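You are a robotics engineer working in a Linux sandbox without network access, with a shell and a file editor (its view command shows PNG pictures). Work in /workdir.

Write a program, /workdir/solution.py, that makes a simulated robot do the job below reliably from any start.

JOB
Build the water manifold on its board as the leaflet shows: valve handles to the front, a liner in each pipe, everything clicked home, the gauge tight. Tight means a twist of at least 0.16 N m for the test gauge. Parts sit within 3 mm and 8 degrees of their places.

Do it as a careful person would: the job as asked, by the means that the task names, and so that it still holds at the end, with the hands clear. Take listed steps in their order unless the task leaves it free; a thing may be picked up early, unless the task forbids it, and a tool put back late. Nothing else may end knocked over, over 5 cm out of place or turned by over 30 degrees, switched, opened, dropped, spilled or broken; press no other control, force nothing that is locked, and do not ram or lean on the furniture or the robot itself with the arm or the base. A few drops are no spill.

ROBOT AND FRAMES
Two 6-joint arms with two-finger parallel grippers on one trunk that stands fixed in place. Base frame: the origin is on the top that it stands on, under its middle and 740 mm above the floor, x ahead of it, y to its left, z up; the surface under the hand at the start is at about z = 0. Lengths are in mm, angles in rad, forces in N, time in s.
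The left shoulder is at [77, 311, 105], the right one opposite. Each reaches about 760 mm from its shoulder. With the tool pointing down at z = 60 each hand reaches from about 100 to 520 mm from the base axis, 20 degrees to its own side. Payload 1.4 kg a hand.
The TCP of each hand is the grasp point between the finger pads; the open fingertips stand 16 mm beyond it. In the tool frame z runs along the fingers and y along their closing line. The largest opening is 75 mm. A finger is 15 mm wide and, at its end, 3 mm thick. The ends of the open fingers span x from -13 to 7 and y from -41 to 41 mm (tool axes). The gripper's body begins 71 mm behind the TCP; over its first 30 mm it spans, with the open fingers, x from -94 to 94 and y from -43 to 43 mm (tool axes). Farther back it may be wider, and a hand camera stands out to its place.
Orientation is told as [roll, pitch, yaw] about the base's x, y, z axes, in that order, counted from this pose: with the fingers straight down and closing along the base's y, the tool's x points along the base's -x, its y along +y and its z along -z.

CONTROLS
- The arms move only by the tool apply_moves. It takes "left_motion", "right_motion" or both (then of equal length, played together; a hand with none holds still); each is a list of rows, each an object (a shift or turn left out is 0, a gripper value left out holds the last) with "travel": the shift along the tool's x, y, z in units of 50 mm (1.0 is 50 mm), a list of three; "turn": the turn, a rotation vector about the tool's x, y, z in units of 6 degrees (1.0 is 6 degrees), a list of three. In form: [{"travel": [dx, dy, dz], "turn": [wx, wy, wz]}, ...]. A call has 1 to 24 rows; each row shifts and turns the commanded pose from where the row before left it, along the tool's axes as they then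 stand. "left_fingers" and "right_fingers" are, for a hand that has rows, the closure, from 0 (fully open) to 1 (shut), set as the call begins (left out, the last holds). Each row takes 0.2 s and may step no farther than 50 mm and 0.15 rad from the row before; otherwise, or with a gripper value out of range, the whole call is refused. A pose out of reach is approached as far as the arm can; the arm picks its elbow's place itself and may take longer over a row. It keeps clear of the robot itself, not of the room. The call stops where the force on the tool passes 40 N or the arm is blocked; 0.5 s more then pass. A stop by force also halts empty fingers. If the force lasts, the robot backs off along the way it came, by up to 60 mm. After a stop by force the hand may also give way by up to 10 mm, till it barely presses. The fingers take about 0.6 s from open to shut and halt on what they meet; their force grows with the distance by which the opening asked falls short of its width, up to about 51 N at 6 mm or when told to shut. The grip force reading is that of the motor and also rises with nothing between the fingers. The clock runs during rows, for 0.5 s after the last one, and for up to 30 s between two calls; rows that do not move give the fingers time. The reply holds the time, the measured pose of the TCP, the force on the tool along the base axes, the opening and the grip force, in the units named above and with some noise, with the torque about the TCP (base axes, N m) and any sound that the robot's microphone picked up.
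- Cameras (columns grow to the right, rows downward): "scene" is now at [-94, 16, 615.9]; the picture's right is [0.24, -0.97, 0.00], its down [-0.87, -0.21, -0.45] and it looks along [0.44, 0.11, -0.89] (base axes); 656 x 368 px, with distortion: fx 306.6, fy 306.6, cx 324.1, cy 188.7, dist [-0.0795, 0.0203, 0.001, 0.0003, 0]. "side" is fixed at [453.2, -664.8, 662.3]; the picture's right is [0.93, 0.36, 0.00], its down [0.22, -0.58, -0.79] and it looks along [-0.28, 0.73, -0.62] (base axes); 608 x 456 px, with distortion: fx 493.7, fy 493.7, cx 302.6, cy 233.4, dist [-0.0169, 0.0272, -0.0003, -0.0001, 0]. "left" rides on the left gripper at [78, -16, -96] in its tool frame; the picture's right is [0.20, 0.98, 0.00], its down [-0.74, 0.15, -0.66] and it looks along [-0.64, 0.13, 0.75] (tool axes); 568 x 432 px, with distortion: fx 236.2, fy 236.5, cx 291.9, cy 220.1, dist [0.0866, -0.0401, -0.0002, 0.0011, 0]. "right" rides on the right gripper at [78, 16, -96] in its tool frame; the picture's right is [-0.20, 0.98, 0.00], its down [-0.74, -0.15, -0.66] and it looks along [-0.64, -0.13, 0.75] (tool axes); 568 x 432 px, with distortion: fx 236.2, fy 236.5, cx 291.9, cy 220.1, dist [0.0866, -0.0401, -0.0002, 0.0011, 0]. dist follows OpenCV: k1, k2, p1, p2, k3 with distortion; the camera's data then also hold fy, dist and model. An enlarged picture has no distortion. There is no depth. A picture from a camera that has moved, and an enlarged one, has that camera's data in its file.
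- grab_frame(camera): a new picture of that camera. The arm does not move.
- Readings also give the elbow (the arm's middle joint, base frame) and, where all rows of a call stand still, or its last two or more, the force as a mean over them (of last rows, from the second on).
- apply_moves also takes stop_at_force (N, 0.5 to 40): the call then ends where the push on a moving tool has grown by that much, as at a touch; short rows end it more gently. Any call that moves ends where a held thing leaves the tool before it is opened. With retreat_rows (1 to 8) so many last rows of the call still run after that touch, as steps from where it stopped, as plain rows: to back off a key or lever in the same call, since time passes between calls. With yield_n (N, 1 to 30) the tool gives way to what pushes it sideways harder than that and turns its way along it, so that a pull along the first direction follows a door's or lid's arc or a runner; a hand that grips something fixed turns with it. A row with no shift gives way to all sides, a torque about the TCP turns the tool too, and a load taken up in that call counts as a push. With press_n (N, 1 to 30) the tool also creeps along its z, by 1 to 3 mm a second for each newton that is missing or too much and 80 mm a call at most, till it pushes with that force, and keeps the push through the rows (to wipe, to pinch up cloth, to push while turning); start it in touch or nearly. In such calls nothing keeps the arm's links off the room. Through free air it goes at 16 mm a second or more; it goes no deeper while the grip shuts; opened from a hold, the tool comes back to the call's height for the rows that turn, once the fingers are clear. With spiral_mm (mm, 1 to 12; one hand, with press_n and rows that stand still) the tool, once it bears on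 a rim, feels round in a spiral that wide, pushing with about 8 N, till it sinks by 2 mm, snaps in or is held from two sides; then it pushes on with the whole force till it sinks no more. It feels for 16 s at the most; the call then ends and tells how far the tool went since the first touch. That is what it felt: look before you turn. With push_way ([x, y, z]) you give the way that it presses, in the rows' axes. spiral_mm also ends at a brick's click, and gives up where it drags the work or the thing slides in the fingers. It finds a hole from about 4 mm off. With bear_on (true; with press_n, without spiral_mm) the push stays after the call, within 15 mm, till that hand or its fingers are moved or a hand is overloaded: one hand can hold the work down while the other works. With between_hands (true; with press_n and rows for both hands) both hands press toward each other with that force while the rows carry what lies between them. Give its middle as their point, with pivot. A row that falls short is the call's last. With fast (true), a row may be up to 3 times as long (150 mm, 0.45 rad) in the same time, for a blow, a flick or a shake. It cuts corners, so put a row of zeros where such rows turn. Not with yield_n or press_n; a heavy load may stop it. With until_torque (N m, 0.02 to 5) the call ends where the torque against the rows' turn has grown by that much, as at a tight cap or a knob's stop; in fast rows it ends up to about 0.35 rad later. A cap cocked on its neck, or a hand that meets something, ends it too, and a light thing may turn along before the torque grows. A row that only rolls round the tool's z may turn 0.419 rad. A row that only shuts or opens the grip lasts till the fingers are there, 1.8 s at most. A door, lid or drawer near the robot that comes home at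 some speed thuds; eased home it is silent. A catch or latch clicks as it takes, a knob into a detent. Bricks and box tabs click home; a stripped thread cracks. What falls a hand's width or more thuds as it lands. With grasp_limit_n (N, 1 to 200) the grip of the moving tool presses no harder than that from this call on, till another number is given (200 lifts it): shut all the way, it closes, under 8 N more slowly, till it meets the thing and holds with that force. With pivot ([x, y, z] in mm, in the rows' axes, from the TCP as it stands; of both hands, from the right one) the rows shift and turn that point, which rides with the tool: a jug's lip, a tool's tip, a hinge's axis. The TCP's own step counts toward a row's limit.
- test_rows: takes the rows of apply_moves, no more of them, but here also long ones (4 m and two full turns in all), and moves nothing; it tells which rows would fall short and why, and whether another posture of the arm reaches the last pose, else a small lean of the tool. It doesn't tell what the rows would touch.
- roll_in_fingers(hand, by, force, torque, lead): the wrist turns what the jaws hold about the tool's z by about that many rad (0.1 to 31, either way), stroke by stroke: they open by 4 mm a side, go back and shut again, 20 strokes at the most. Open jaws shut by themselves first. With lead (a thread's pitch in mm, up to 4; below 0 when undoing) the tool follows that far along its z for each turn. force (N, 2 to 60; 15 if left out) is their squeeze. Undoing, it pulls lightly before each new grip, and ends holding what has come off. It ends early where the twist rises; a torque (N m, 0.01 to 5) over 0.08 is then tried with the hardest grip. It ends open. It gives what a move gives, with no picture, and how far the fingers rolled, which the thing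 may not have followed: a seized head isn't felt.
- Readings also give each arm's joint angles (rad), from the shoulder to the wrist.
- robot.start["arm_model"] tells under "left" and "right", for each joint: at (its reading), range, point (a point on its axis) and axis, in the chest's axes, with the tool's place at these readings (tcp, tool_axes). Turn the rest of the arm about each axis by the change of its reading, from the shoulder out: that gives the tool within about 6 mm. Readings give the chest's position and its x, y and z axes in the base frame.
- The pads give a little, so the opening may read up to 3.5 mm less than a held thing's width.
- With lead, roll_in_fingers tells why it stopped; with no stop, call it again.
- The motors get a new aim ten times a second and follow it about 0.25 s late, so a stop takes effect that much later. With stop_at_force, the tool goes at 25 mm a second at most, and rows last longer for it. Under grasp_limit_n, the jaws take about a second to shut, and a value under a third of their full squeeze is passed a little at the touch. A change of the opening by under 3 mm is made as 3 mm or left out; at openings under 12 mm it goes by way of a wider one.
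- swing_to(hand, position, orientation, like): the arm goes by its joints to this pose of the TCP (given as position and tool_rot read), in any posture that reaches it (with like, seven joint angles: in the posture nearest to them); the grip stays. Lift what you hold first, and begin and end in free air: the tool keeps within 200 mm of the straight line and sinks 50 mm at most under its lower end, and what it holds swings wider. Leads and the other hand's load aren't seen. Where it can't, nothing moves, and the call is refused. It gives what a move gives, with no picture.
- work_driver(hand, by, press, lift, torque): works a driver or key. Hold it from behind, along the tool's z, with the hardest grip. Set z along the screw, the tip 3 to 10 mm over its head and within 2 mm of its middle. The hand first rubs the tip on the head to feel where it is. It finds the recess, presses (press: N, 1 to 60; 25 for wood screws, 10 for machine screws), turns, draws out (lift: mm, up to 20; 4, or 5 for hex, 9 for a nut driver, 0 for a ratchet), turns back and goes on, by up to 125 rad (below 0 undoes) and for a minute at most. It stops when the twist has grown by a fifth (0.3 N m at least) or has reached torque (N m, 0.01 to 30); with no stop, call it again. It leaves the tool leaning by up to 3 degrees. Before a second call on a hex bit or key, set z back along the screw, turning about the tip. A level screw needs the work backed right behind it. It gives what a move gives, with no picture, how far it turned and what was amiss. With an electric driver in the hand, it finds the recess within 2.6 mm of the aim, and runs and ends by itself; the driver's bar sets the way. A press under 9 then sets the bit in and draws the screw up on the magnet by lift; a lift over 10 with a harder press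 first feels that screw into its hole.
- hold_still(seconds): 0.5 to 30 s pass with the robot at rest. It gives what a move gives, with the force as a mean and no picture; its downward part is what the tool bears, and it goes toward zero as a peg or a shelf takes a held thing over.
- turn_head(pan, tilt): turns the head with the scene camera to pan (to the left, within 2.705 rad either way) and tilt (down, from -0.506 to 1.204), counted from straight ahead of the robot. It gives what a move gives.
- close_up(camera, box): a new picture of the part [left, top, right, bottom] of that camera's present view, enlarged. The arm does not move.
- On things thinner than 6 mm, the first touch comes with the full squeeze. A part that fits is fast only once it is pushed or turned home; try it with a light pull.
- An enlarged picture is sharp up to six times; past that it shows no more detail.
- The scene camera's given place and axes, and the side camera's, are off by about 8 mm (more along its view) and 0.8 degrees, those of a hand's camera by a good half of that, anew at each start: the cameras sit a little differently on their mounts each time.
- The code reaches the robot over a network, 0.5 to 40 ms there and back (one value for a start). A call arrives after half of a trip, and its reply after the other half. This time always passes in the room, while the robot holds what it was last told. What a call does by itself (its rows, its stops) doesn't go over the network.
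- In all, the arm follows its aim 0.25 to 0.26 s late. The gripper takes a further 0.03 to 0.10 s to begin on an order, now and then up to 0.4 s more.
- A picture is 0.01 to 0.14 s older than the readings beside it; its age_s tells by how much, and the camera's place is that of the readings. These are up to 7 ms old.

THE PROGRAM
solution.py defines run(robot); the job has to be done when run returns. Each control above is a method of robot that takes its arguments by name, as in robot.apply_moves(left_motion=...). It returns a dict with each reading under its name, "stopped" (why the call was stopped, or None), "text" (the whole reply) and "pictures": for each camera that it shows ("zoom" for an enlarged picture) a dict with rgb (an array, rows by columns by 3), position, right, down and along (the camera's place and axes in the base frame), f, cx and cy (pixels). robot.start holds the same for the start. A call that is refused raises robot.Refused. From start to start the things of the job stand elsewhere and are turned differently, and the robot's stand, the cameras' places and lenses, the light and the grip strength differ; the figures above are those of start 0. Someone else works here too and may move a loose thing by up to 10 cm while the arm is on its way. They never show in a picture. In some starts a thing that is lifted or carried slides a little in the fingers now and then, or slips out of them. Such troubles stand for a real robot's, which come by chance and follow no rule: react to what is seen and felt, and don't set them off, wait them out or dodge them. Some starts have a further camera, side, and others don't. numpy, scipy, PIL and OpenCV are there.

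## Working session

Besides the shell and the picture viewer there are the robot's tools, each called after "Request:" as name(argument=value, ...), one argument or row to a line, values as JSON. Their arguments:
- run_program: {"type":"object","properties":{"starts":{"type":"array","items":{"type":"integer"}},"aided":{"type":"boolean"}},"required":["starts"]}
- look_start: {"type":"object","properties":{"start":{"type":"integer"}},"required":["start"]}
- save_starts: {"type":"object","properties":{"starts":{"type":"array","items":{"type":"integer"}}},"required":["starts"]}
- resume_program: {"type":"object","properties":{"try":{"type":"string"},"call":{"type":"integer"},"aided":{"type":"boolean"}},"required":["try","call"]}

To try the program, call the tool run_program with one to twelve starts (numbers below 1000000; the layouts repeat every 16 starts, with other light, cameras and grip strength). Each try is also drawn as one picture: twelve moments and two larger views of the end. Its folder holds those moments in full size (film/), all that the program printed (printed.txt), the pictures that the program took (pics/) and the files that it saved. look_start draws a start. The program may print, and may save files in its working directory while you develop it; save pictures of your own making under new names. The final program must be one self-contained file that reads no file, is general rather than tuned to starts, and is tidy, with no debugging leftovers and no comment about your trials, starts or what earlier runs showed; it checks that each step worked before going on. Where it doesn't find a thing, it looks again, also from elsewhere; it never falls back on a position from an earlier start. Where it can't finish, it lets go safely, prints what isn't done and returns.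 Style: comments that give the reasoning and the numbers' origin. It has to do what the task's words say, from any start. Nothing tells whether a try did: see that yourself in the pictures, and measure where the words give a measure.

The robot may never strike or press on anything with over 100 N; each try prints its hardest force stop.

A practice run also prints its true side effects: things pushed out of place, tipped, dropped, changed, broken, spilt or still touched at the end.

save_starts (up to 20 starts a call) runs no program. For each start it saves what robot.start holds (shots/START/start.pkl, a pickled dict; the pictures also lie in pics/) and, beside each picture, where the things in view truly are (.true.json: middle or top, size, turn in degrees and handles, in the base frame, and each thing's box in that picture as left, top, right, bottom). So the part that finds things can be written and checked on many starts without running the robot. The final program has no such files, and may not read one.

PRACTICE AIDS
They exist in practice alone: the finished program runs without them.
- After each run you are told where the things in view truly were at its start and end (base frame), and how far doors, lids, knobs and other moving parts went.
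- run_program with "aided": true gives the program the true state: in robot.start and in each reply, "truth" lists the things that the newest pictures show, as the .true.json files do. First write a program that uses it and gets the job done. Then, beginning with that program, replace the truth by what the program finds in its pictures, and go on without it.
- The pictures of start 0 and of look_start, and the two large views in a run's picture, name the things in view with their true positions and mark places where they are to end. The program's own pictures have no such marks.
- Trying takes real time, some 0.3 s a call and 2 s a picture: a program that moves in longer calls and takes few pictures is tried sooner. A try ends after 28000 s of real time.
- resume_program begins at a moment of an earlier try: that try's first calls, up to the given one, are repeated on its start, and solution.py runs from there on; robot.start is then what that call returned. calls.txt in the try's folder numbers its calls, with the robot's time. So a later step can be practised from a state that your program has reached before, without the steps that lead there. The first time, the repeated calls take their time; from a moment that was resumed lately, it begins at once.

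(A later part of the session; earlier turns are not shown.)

```bash
cd /workdir && cat src/d_see.py
```

```text
# ---------------------------------------------------------------------------------------------
# Pictures
# ---------------------------------------------------------------------------------------------

class Lens:
    def __init__(self, picture):
        self.focal = np.array([picture['f'], picture.get('fy', picture['f'])])
        self.centre = np.array([picture['cx'], picture['cy']])
        self.bend = np.array(picture.get('dist', np.zeros(5)), float)
        self.size = np.array(picture['rgb'].shape[1::-1])

    def pixels(self, points):
        """Where points given in the camera's axes show, by OpenCV's lens model."""
        depth = np.maximum(points[..., 2], 5.0)
        a, b = points[..., 0] / depth, points[..., 1] / depth
        k1, k2, p1, p2, k3 = self.bend
        if k1:
            rr = np.minimum(a * a + b * b, 2.6)     # the polynomial folds back beyond the corners
            radial = 1 + rr * (k1 + rr * (k2 + rr * k3))
            a, b = (a * radial + 2 * p1 * a * b + p2 * (rr + 2 * a * a),
                    b * radial + 2 * p2 * a * b + p1 * (rr + 2 * b * b))
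        return np.stack([a, b], -1) * self.focal + self.centre

    def shows(self, points, border=4):
        pixels = self.pixels(points)
        return (points[..., 2] > 20) & np.all((pixels > border) & (pixels < self.size - 1 - border), -1)


class View(Lens):
    """A picture, and the maps that the models are matched against."""
    TURNS = 8   # edge directions told apart

    def __init__(self, camera, picture, table_colour):
        super().__init__(picture)
        self.camera = camera
        self.rgb = cv2.GaussianBlur(picture['rgb'].astype(np.float32), (0, 0), 0.7) / np.float32(table_colour)
        self.maps = {}      # in whole hundredths, to save memory
        self.heeded = 1     # which pixels count for their colour

    def changed_since(self, earlier):
        """This view with colours only where it differs by more than noise from an earlier, like picture."""
        change = abs(np.log((self.rgb + 0.2) / (earlier + 0.2))).max(2)
        view = copy(self)
        view.heeded, view.maps = cv2.dilate(np.uint8(cv2.blur(change, (3, 3)) > 0.1), np.ones((3, 3))), {}
        return view

    def look_up(self, maps, layer, pixels):
        """Values of a stack of maps at these pixels; nothing outside the picture."""
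        u, v = np.rint(pixels[..., 0]).astype(int), np.rint(pixels[..., 1]).astype(int)
        inside = (u >= 0) & (v >= 0) & (u < self.size[0]) & (v < self.size[1])
        return maps[layer, v * inside, u * inside] * (inside * np.float32(0.01))

    def colour_maps(self, blur):
        """For each colour, how well the pixels fit its ranges."""
        if 'colour' not in self.maps:
            hue, saturation, value = cv2.split(cv2.cvtColor(self.rgb, cv2.COLOR_RGB2HSV))
            hue[hue > 300] -= 360
            self.maps['colour'] = [
                np.uint8(100 * self.heeded * within(saturation, saturations, 0.08) * within(value, values, 0.15)
                         * (within(hue, hues, 4) if hues else 1)) for hues, saturations, values in COLOURS.values()]
        if ('colour', blur) not in self.maps:
            self.maps['colour', blur] = np.array([cv2.GaussianBlur(m, (0, 0), blur / 2) for m in self.maps['colour']])
        return self.maps['colour', blur]

    def colour_distance(self, colour, pixels):
        """How far these pixels are from a patch of a colour with a sharp outline."""
        if ('distance', colour) not in self.maps:
            there = (self.colour_maps(2)[colour] > 50) & (self.edge_maps(2).max(0) > 30)
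            self.maps['distance', colour] = cv2.distanceTransform(np.uint8(~there), cv2.DIST_L2, 3)
        return 100 * self.look_up(self.maps['distance', colour][None], 0, pixels)

    def colour_share(self, colours, pixels, size):
        """How much of these colours there is in squares of about this size round the pixels."""
        size = 2 ** round(np.log2(size))
        if ('share', size) not in self.maps:
            self.maps['share', size] = np.array([cv2.blur(m, (size, size)) for m in self.colour_maps(2)])
        return self.look_up(self.maps['share', size], colours, pixels[:, None]).mean(-1)

    def edge_maps(self, blur):
        """For each direction, the nearness to an edge, less what clutter there gives by chance."""
        if 'edge' not in self.maps:
            # On this scale an edge is about as strong in a shadow as in the light.
            tone = cv2.GaussianBlur(100 * np.log(self.rgb + np.float32(0.5)), (0, 0), 0.7)
            du, dv = (cv2.Sobel(tone, cv2.CV_32F, *order) for order in ((1, 0), (0, 1)))
            channel = (du * du + dv * dv).argmax(2)[..., None]
            du, dv = (np.take_along_axis(d, channel, 2)[..., 0] for d in (du, dv))
            found = cv2.Canny((8 * du).astype(np.int16), (8 * dv).astype(np.int16), 70, 130, L2gradient=True) > 0
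            turn = np.arctan2(dv, du) * self.TURNS / np.pi
            self.maps['edge'] = [np.uint8(~found | (abs((turn - i + 4) % self.TURNS - 4) > 0.9)) for i in range(self.TURNS)]
        if ('edge', blur) not in self.maps:
            distances = [cv2.distanceTransform(m, cv2.DIST_L2, 3) for m in self.maps['edge']]
            near = [100 * np.exp(-0.5 * (np.minimum(d, 5 * blur) / blur) ** 2) for d in distances]
            self.maps['edge', blur] = np.rint([m - 0.7 * cv2.blur(m, (int(8 * blur) | 1,) * 2) for m in near]).astype(np.int8)
        return self.maps['edge', blur]

    def score(self, pixels, normals, spots, colours, blur):
        """How well edge samples and colour spots lie, for each of a stack of guesses."""
        blur = 2 ** int(np.clip(round(np.log2(blur)), 0, 4))
        turn = np.rint(np.arctan2(normals[..., 1], normals[..., 0]) * self.TURNS / np.pi).astype(int) % self.TURNS
        total = self.look_up(self.edge_maps(blur), turn, pixels).sum(-1) / max(1, pixels.shape[-2])
        if len(colours):
            total = total + 0.5 * self.look_up(self.colour_maps(blur), colours, spots).mean(-1)
        return total

    def edges_across(self, pixels, normals, reach):
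        """Offsets and strengths of the three best edges across each sample, within reach."""
        steps = np.arange(-np.ceil(reach) - 2, np.ceil(reach) + 2.1, 0.5)
        across = pixels[:, None] + steps[:, None] * normals[:, None]
        profile = 0
        for aside in (-1.2, 0, 1.2):
            at = (across + aside * normals[:, None, ::-1] * [1, -1]).astype(np.float32)
            profile = profile + cv2.remap(self.rgb, at, None, cv2.INTER_LINEAR, borderMode=cv2.BORDER_REPLICATE) / 3
        # Plain values place an edge without bias; its strength is taken against the local level.
        slope = length(profile[:, 4:] - profile[:, :-4])
        level = 0.5 + profile.mean((1, 2))[:, None]
        slope *= 100 / level
        before, here, after = slope[:, :-2], slope[:, 1:-1], slope[:, 2:]
        strength = np.where((here > before) & (here >= after) & (here > 4.5), here, 0)
        offset = steps[3:-3] + 0.25 * (before - after) / np.minimum(before - 2 * here + after, -1e-6)
        best = np.argsort(-strength, axis=1)[:, :3]
        return np.take_along_axis(offset, best, 1), np.take_along_axis(strength, best, 1)


def within(values, limits, soft):
    return np.clip(np.minimum(values - limits[0], limits[1] - values) / soft + 1, 0, 1)


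class Samples:
    """What should show of some things in a view, and how it moves with the filter's errors."""

    def __init__(self, world, view, names, state):
        frames = world.frames(state)
        camera, camera_moves = frames[view.camera + ' camera']
        to_camera, eye = inverse(camera), camera[:3, 3]
        points, directions, tags, owners = [], [], [], []
        for i, name in enumerate(names):
            pose = frames[name][0]
            edges, spots = world.things[name].shape.seen_from((inverse(pose) @ camera)[:3, 3])
            points.append(carry(pose, np.vstack([edges[:, :3], spots[:, :3]])))
            directions.append(np.vstack([edges[:, 3:6] @ pose[:3, :3].T, 0 * spots[:, :3]]))
            tags.append(np.r_[edges[:, 6] + 1000 * i, -1 - spots[:, 3]])
            owners.append(np.full(len(tags[-1]), i))
        points, directions, tags, owners = (np.concatenate(a) for a in (points, directions, tags, owners))
        self.possible = np.bincount(owners[tags >= 0], minlength=len(names))
        keep = np.flatnonzero(view.shows(carry(to_camera, points)))
        for name, shape, pose, grow in world.screens(frames, view.camera):
            other = keep[owners[keep] != (names.index(name) if name in names else -1)]
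            hidden = shape.hides((inverse(pose) @ camera)[:3, 3], carry(inverse(pose), points[other]), grow)
            keep = np.setdiff1d(keep, other[hidden])
        points, directions, tags, owners = points[keep], directions[keep], tags[keep].astype(int), owners[keep]

        local = carry(to_camera, points)
        pixels = view.pixels(local)
        slope = np.stack([(view.pixels(local + 0.01 * axis) - pixels) / 0.01 for axis in camera[:3, :3]], -1)
        per_twist = np.concatenate([slope, np.cross(points[:, None], slope)], -1)
        moves = np.zeros((len(points), 2, len(state)))
        for i, name in enumerate(names):
            moves[owners == i] = per_twist[owners == i] @ (frames[name][1] - camera_moves)
        along = (slope @ directions[..., None])[..., 0]
        scale = view.focal[0] / length(points - eye)
        edge, spot = (tags >= 0) & (length(along) > 0.15 * scale), tags < 0
        self.pixels, self.moves, self.scale = pixels[edge], moves[edge], scale[edge]
        self.normals = unit(along[edge])[:, ::-1] * [-1, 1]
        self.edge, self.owner = tags[edge], owners[edge]
        self.spots, self.spot_moves = pixels[spot], moves[spot]
        self.colours, self.spot_owner = -1 - tags[spot], owners[spot]


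# ---------------------------------------------------------------------------------------------
# The world: one Kalman filter over the arms' errors, the cameras' mounts and the things' poses
# ---------------------------------------------------------------------------------------------

class Thing:
    def __init__(self, shape, slot):
        self.shape, self.slot = shape, slot
        self.parent = None          # 'table', a hand or another thing; None while not found
        self.pose = np.eye(4)       # in the parent's frame


class World:
    # An arm's errors: per joint a fixed offset and a bending under the arm's weight (rad per N m),
    # the place of its foot, and per joint a rest that changes as the arm moves.
    OFFSET = np.array([0.03, 0.03, 0.03, 0.03, 0.03, 0.03])
    BENDING = np.array([0.0, 0.004, 0.007, 0.025, 0.025, 0.02])
    FOOT = np.array([7.0, 7.0, 7.0])
    DRIFT = np.array([0.007, 0.007, 0.007, 0.01, 0.01, 0.01])
    HAND_MOUNT = (4, 2.5, 4, 0.008, 0.008, 0.008)
    HEAD_MOUNT = (8, 8, 12, 0.014, 0.014, 0.014)

    def __init__(self):
        self.state, self.cover = np.zeros(0), np.zeros((0, 0))
        self.things, self.slots = {}, {}
        self.q, self.opening = {}, {}
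        self.head = np.eye(4)
        self.random = np.random.default_rng(0)
        self.slots['scene camera'] = self.add_errors(self.HEAD_MOUNT)
        for hand, side in SIDE.items():
            self.slots[hand] = self.add_errors(np.r_[self.OFFSET, self.BENDING, self.FOOT, self.DRIFT])
            self.slots[hand + ' camera'] = self.add_errors(self.HAND_MOUNT)
            for sign in (-1, 1):
                self.things[f'{hand} finger {sign}'] = Thing(finger_shape(sign), None)
        self.body = {hand: [(1, link_shape((-28, 28), 32, (-25, 295))), (2, link_shape((-40, 280), 38, (-10, 95))),
                            (3, link_shape((-35, 100), 38, (-35, 35))), (3, link_shape((42, 106), 32, (30, 100))),
                            (0, post_shape(52, 140)), (6, palm_shape()), (6, camera_shape(side))]
                     for hand, side in SIDE.items()}
        self.guarded = {hand: guarded_shape(side) for hand, side in SIDE.items()}

    def add_errors(self, spread):
        n = len(self.state)
        self.state = np.r_[self.state, np.zeros(len(spread))]
        self.cover = np.pad(self.cover, (0, len(spread)))
        self.cover[n:, n:] = np.diag(np.square(spread))
        return slice(n, len(self.state))

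    def add(self, name, shape):
        self.things[name] = Thing(shape, self.add_errors(np.zeros(6)))

    def put(self, name, parent, pose, spread):
        """Sets a thing anew, with the doubt along and about its own axes."""
        thing = self.things[name]
        thing.parent, thing.pose = parent, pose
        self.state[thing.slot] = self.cover[thing.slot] = self.cover[:, thing.slot] = 0
        self.doubt(thing.slot, spread)

    def doubt(self, slot, spread):
        self.cover[slot, slot] += np.diag(np.square(spread))

    def age(self):
        """Picture after picture repeats the models' errors, so the filter must not grow ever surer."""
        for name, thing in self.things.items():
            if thing.slot and name != 'board':
                self.doubt(thing.slot, (0.3, 0.3, 0, 0, 0, 0.002) if thing.parent == 'table' else (0.05, 0.05, 0.05, 0, 0, 0))

    def note(self, reply):
        """Takes in the arms' readings. The drift is forgotten over about half a radian of travel."""
        for hand in SIDE:
            q = read_posture(reply, hand)
            travel = length(q - self.q.get(hand, q))
            if hand not in self.q or self.has_moved(hand, q):
                self.q[hand] = q
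                keep, drift = np.exp(-travel / 0.5), slice(self.slots[hand].stop - 6, self.slots[hand].stop)
                self.state[drift] *= keep
                self.cover[drift] *= keep
                self.cover[:, drift] *= keep
                self.doubt(drift, self.DRIFT * np.sqrt(1 - keep ** 2))
            self.opening[hand] = reply[hand + '_gripper_width']
            for sign in (-1, 1):
                finger = self.things[f'{hand} finger {sign}']
                finger.parent, finger.pose = hand, shift(y=sign * self.opening[hand] / 2)

    def has_moved(self, hand, q):
        """Whether a reading differs from the last by more than its last digits."""
        step = as_six(inverse(tool_pose(hand, self.q[hand])) @ tool_pose(hand, q))
        return length(step[:3]) > 0.25 or length(step[3:]) > 0.003

    def error_map(self, hand, q):
        """True less read joint angles, per unit of each of the arm's errors."""
        moves = jacobian(hand, q, tool_pose(hand, q)[..., :3, 3]) * np.repeat([1, 300], 3)[:, None]
        back = np.swapaxes(moves, -1, -2)
        # The damping keeps the foot's share finite where the arm is stretched out.
        foot = back @ np.linalg.inv(moves @ back + 15 ** 2 * np.eye(6))[..., :3]
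        each = np.eye(6) + 0 * moves
        return np.concatenate([each, each * weight_torques(hand, q)[..., None], foot, each], -1)

    def true_posture(self, hand, q=None):
        q = self.q[hand] if q is None else q
        return q + self.error_map(hand, q) @ self.state[self.slots[hand]]

    def read_for(self, hand, true):
        """The reading at which the arm truly has this posture."""
        q = true
        for _ in range(2):
            q = q + true - self.true_posture(hand, q)
        return q

    def frames(self, state=None):
        """For each hand, camera and found thing: its pose, and its twist per unit of each error."""
        state = self.state if state is None else state
        frames = {'table': (np.eye(4), np.zeros((6, len(state))))}

        def hang(name, parent, pose, slot):
            pose, moves = frames[parent][0] @ pose, frames[parent][1].copy()
            if slot:
                pose = pose @ nudge(state[slot])
                moves[:, slot] += twist_map(pose)
            frames[name] = pose, moves

        hang('scene camera', 'table', self.head, self.slots['scene camera'])
        for hand, side in SIDE.items():
            errors = self.error_map(hand, self.q[hand])
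            q = self.q[hand] + errors @ state[self.slots[hand]]
            frames[hand] = tool_pose(hand, q), np.zeros((6, len(state)))
            frames[hand][1][:, self.slots[hand]] = jacobian(hand, q) @ errors
            mount = shift(78, 16.3 * side, -96.3) @ spin(2, 0.2044 * side) @ spin(1, -0.7152) @ spin(2, np.pi / 2)
            hang(hand + ' camera', hand, mount, self.slots[hand + ' camera'])
        waiting = [name for name, thing in self.things.items() if thing.parent]
        for name in waiting:
            thing = self.things[name]
            if thing.parent in frames:
                hang(name, thing.parent, thing.pose, thing.slot)
            elif thing.parent in waiting:
                waiting.append(name)
        return frames

    def pose(self, name):
        return self.frames()[name][0]

    def skin(self, name):
        return self.things[name].shape.skin(16)

    def spread(self, name, other, point):
        """Standard deviations of one frame against another, at a point, in base axes."""
        frames = self.frames()
        moves = twist_map(shift(*-point)) @ (frames[name][1] - frames[other][1])
        return np.sqrt(np.maximum(np.diag(moves @ self.cover @ moves.T), 0))

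    def screens(self, frames, camera=None):
        """All that may hide something from a camera: name, shape, pose and a margin for its outline."""
        for name, thing in self.things.items():
            if name in frames:
                yield name, thing.shape, frames[name][0], -0.15 if thing.slot else 0.7
        for hand in SIDE:
            poses = links(hand, self.true_posture(hand))
            for link, shape in self.body[hand][:-1 if hand == camera else None]:
                yield hand, shape, poses[link], 2.0

    def root(self):
        """A matrix whose columns are independent errors of one standard deviation each."""
        scale = np.sqrt(np.maximum(np.diag(self.cover), 1e-18))
        values, vectors = np.linalg.eigh(self.cover / np.outer(scale, scale))
        keep = values > 1e-9
        return scale[:, None] * vectors[:, keep] * np.sqrt(values[keep])

    def rough_fit(self, view, samples, root):
        """Searches the errors that move the picture most, by breeding the best guesses."""
        few = self.random.permutation(len(samples.pixels))[:160]
        some = self.random.permutation(len(samples.spots))[:70]
        moves, spot_moves = samples.moves[few] @ root, samples.spot_moves[some] @ root
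        values, vectors = np.linalg.eigh(np.tensordot(moves, moves, ((0, 1), (0, 1))) / len(few))
        largest = np.flatnonzero(values > 0.5)[::-1][:8]
        ways, sway = vectors.T[largest], np.sqrt(values[largest])
        if not len(sway) or sway[0] < 1.5:
            return np.zeros(root.shape[1])
        moves, spot_moves = moves @ ways.T, spot_moves @ ways.T
        blur = np.clip(sway[0] / 3, 2, 12)
        guesses = 1.3 * self.random.normal(size=(2500, len(sway)))
        guesses[0] = 0
        while True:
            score = view.score(samples.pixels[few] + np.tensordot(guesses, moves, (1, 2)), samples.normals[few],
                               samples.spots[some] + np.tensordot(guesses, spot_moves, (1, 2)), samples.colours[some], blur)
            best = guesses[np.argsort(0.004 * np.sum(guesses ** 2, 1) - score)[:40]]
            if blur < 1.2:
                return best[0] @ ways
            jitter = self.random.normal(size=(600, len(sway))) * np.minimum(0.6, 0.5 * blur / sway)
            guesses = np.vstack([best, np.tile(best, (15, 1)) + jitter])
            blur *= 0.75

    def fit(self, view, names):
        """Matches these things' edges in a view, without changing the filter."""
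        root = self.root()
        samples = Samples(self, view, names, self.state)
        if len(samples.pixels) < 10:
            return Match(names)
        errors = self.rough_fit(view, samples, root)
        for reach in (5, 3.5, 2.5, 2):
            samples = Samples(self, view, names, self.state + root @ errors)
            if len(samples.pixels) < 10:
                return Match(names)
            # Pixel noise plus the models' own error; samples of one edge share the latter.
            noise = np.hypot(0.35, 0.12 * samples.scale)
            shared = np.sqrt(np.maximum(1, np.bincount(samples.edge)[samples.edge] / 2))
            offsets, strengths = view.edges_across(samples.pixels, samples.normals, reach * max(1, noise.mean()))
            rows = np.einsum('ni,nij->nj', samples.normals, samples.moves) @ root
            step = np.zeros(len(errors))
            for width in np.array([1.2, 0.9, 0.7]) * reach:
                misses = (offsets - (rows @ step)[:, None]) / (width * noise[:, None])
                trust = np.minimum(strengths / 12, 1) / (1 + misses ** 2) ** 2
                pick = np.arange(len(trust)), trust.argmax(1)
                weights = trust[pick] / noise ** 2 / shared
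                normal = rows.T @ (rows * weights[:, None]) + np.eye(len(errors))
                step = np.linalg.solve(normal, rows.T @ (weights * offsets[pick]) - errors)
            errors = errors + step
        match = Match(names)
        match.state, match.cover = self.state + root @ errors, root @ np.linalg.solve(normal, root.T)
        match.strain = length(errors)
        misses = offsets[pick] - rows @ step
        hit = (strengths[pick] > 0) & (abs(misses) < 2.2 * noise)
        tint = view.look_up(view.colour_maps(1), samples.colours, samples.spots)
        for i, name in enumerate(names):
            edges, spots = samples.owner == i, samples.spot_owner == i
            match.shown[name] = edges.sum() / max(1, samples.possible[i])
            match.edges[name] = hit[edges].sum() / (edges.sum() + 2)
            match.colour[name] = (tint[spots].sum() + 0.5) / (spots.sum() + 1)
        match.samples, match.hit, match.misses = samples, hit, misses
        return match

    def accept(self, match):
        self.state, self.cover = match.state, match.cover

    def observe_height(self, name, point, height):
        """Takes in that this point of a thing lies so high."""
        row = (twist_map(shift(*-point)) @ self.frames()[name][1])[2]
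        gain = self.cover @ row / (row @ self.cover @ row + 0.7 ** 2)
        self.state, self.cover = self.state + gain * (height - point[2]), self.cover - np.outer(gain, row @ self.cover)

    def scan(self, view, shape, places, turns, step, count):
        """The best few poses among turns at places `step` apart: by colour first, then by edges too."""
        to_camera = inverse(self.pose(view.camera + ' camera'))
        centre, size = shape.middle(), np.ptp(shape.corners(), axis=0).max()
        middles = carry(to_camera, places + carry(turns, centre[None]).mean(0))
        near = []   # for each of its main colours, the places where that shows
        for colour in np.unique(shape.spots[:, 3]).astype(int):
            spots = shape.spots[shape.spots[:, 3] == colour, :3]
            if len(spots) > 0.2 * len(shape.spots):
                reach = (np.median(length(spots - centre)) + step) * view.focal[0] / middles[:, 2]
                near.append(view.colour_distance(colour, view.pixels(middles)) < reach)
        keep = np.any(near, 0) & view.shows(middles)
        places, lacking, outlines = places[keep], ~np.all(near, 0)[keep], {}
        poses, scores, top = [np.zeros((0, 4, 4))], [np.zeros(0)], 0
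        for batch in np.array_split(turns, min(len(turns), len(turns) * len(places) // 40000 + 1)):
            guesses = (shift(*places.T)[:, None] @ batch).reshape(-1, 4, 4)
            local = to_camera @ guesses
            middles, eyes = carry(local, centre[None])[:, 0], inverse(local)[:, :3, 3]
            # Poses that are seen from about the same side and distance share one outline.
            kinds = np.rint(2.5 * unit(eyes)) @ [1, 8, 64] + 512 * np.rint(np.log2(length(middles)))
            shown = view.shows(middles)
            for kind in np.unique(kinds[shown]):
                group = np.flatnonzero(shown & (kinds == kind))
                if kind not in outlines:
                    outlines[kind] = [self.random.permutation(rows) for rows in shape.seen_from(eyes[group].mean(0))]
                edges, spots = outlines[kind][0][:70], outlines[kind][1][:24]
                if len(spots) < 3:
                    continue
                scale = view.focal[0] / length(middles[group]).mean()
                blur = max(1, 0.5 * step * scale)
                colours = spots[:, 3].astype(int)
                tint = view.look_up(view.colour_maps(2), colours[:8], view.pixels(carry(local[group], spots[:8, :3])))
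                group = group[tint.mean(1) > 0.25]
                for few, least in ((14, 0.25), (70, 0.3)):
                    pixels = view.pixels(carry(local[group], edges[:few, :3]))
                    along = view.pixels(carry(local[group], edges[:few, :3] + 0.1 * edges[:few, 3:6])) - pixels
                    score = view.score(pixels, along[..., ::-1] * [-1, 1],
                                       view.pixels(carry(local[group], spots[:few // 3, :3])), colours[:few // 3], blur)
                    least = max(least, 0.5 * max(top, score.max(initial=0)))
                    group, score = group[score > least], score[score > least]
                top = max(top, score.max(initial=0))
                # A colour that goes on all round the thing, as white does on a lit table, speaks for nothing.
                share = view.colour_share(colours, view.pixels(middles[group]), 2.5 * size * scale)
                poses.append(guesses[group])
                scores.append(score - 0.6 * np.maximum(0, share - 0.25) - 0.2 * lacking[group // len(batch)])
        poses, scores, found = np.concatenate(poses), np.concatenate(scores), []
        middles = carry(poses, centre[None])[:, 0]
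        while len(found) < count and np.any(scores > 0):
            best = scores.argmax()
            found.append((scores[best], poses[best]))
            along_x, _, along_z = np.sum(poses[:, :3, :3] * poses[best, :3, :3], 1).T
            scores[(along_z > 0.75) & (shape.is_round | (along_x > 0.25)) & (length(middles - middles[best]) < 3 * step)] = 0
        return found


class Match:
    """The outcome of a fit: for each thing the shares of it in view, of edges met and of right colour."""

    def __init__(self, names):
        self.shown, self.edges, self.colour = (dict.fromkeys(names, 0.0) for _ in range(3))
        self.state = self.cover = None
        self.strain = 0.0   # how far the fit moved the filter, in standard deviations

    def merit(self, name):
        return self.edges[name] + 0.5 * self.colour[name] + 0.6 * self.shown[name] - 0.02 * self.strain

    def good(self, name):
        """Whether a thing that was searched for is there. Glare may wash out some of its colour."""
        edges, colour = self.edges[name], self.colour[name]
        return self.shown[name] > 0.25 and (min(edges, colour) > 0.45 or (edges > 0.75 and colour > 0.3))

    def sound(self, name):
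        """Whether a thing is where it was expected. In a shadow its edges may make up for its colour."""
        return self.shown[name] > 0.12 and self.edges[name] + 0.5 * min(self.colour[name], 0.55) > 0.72
```

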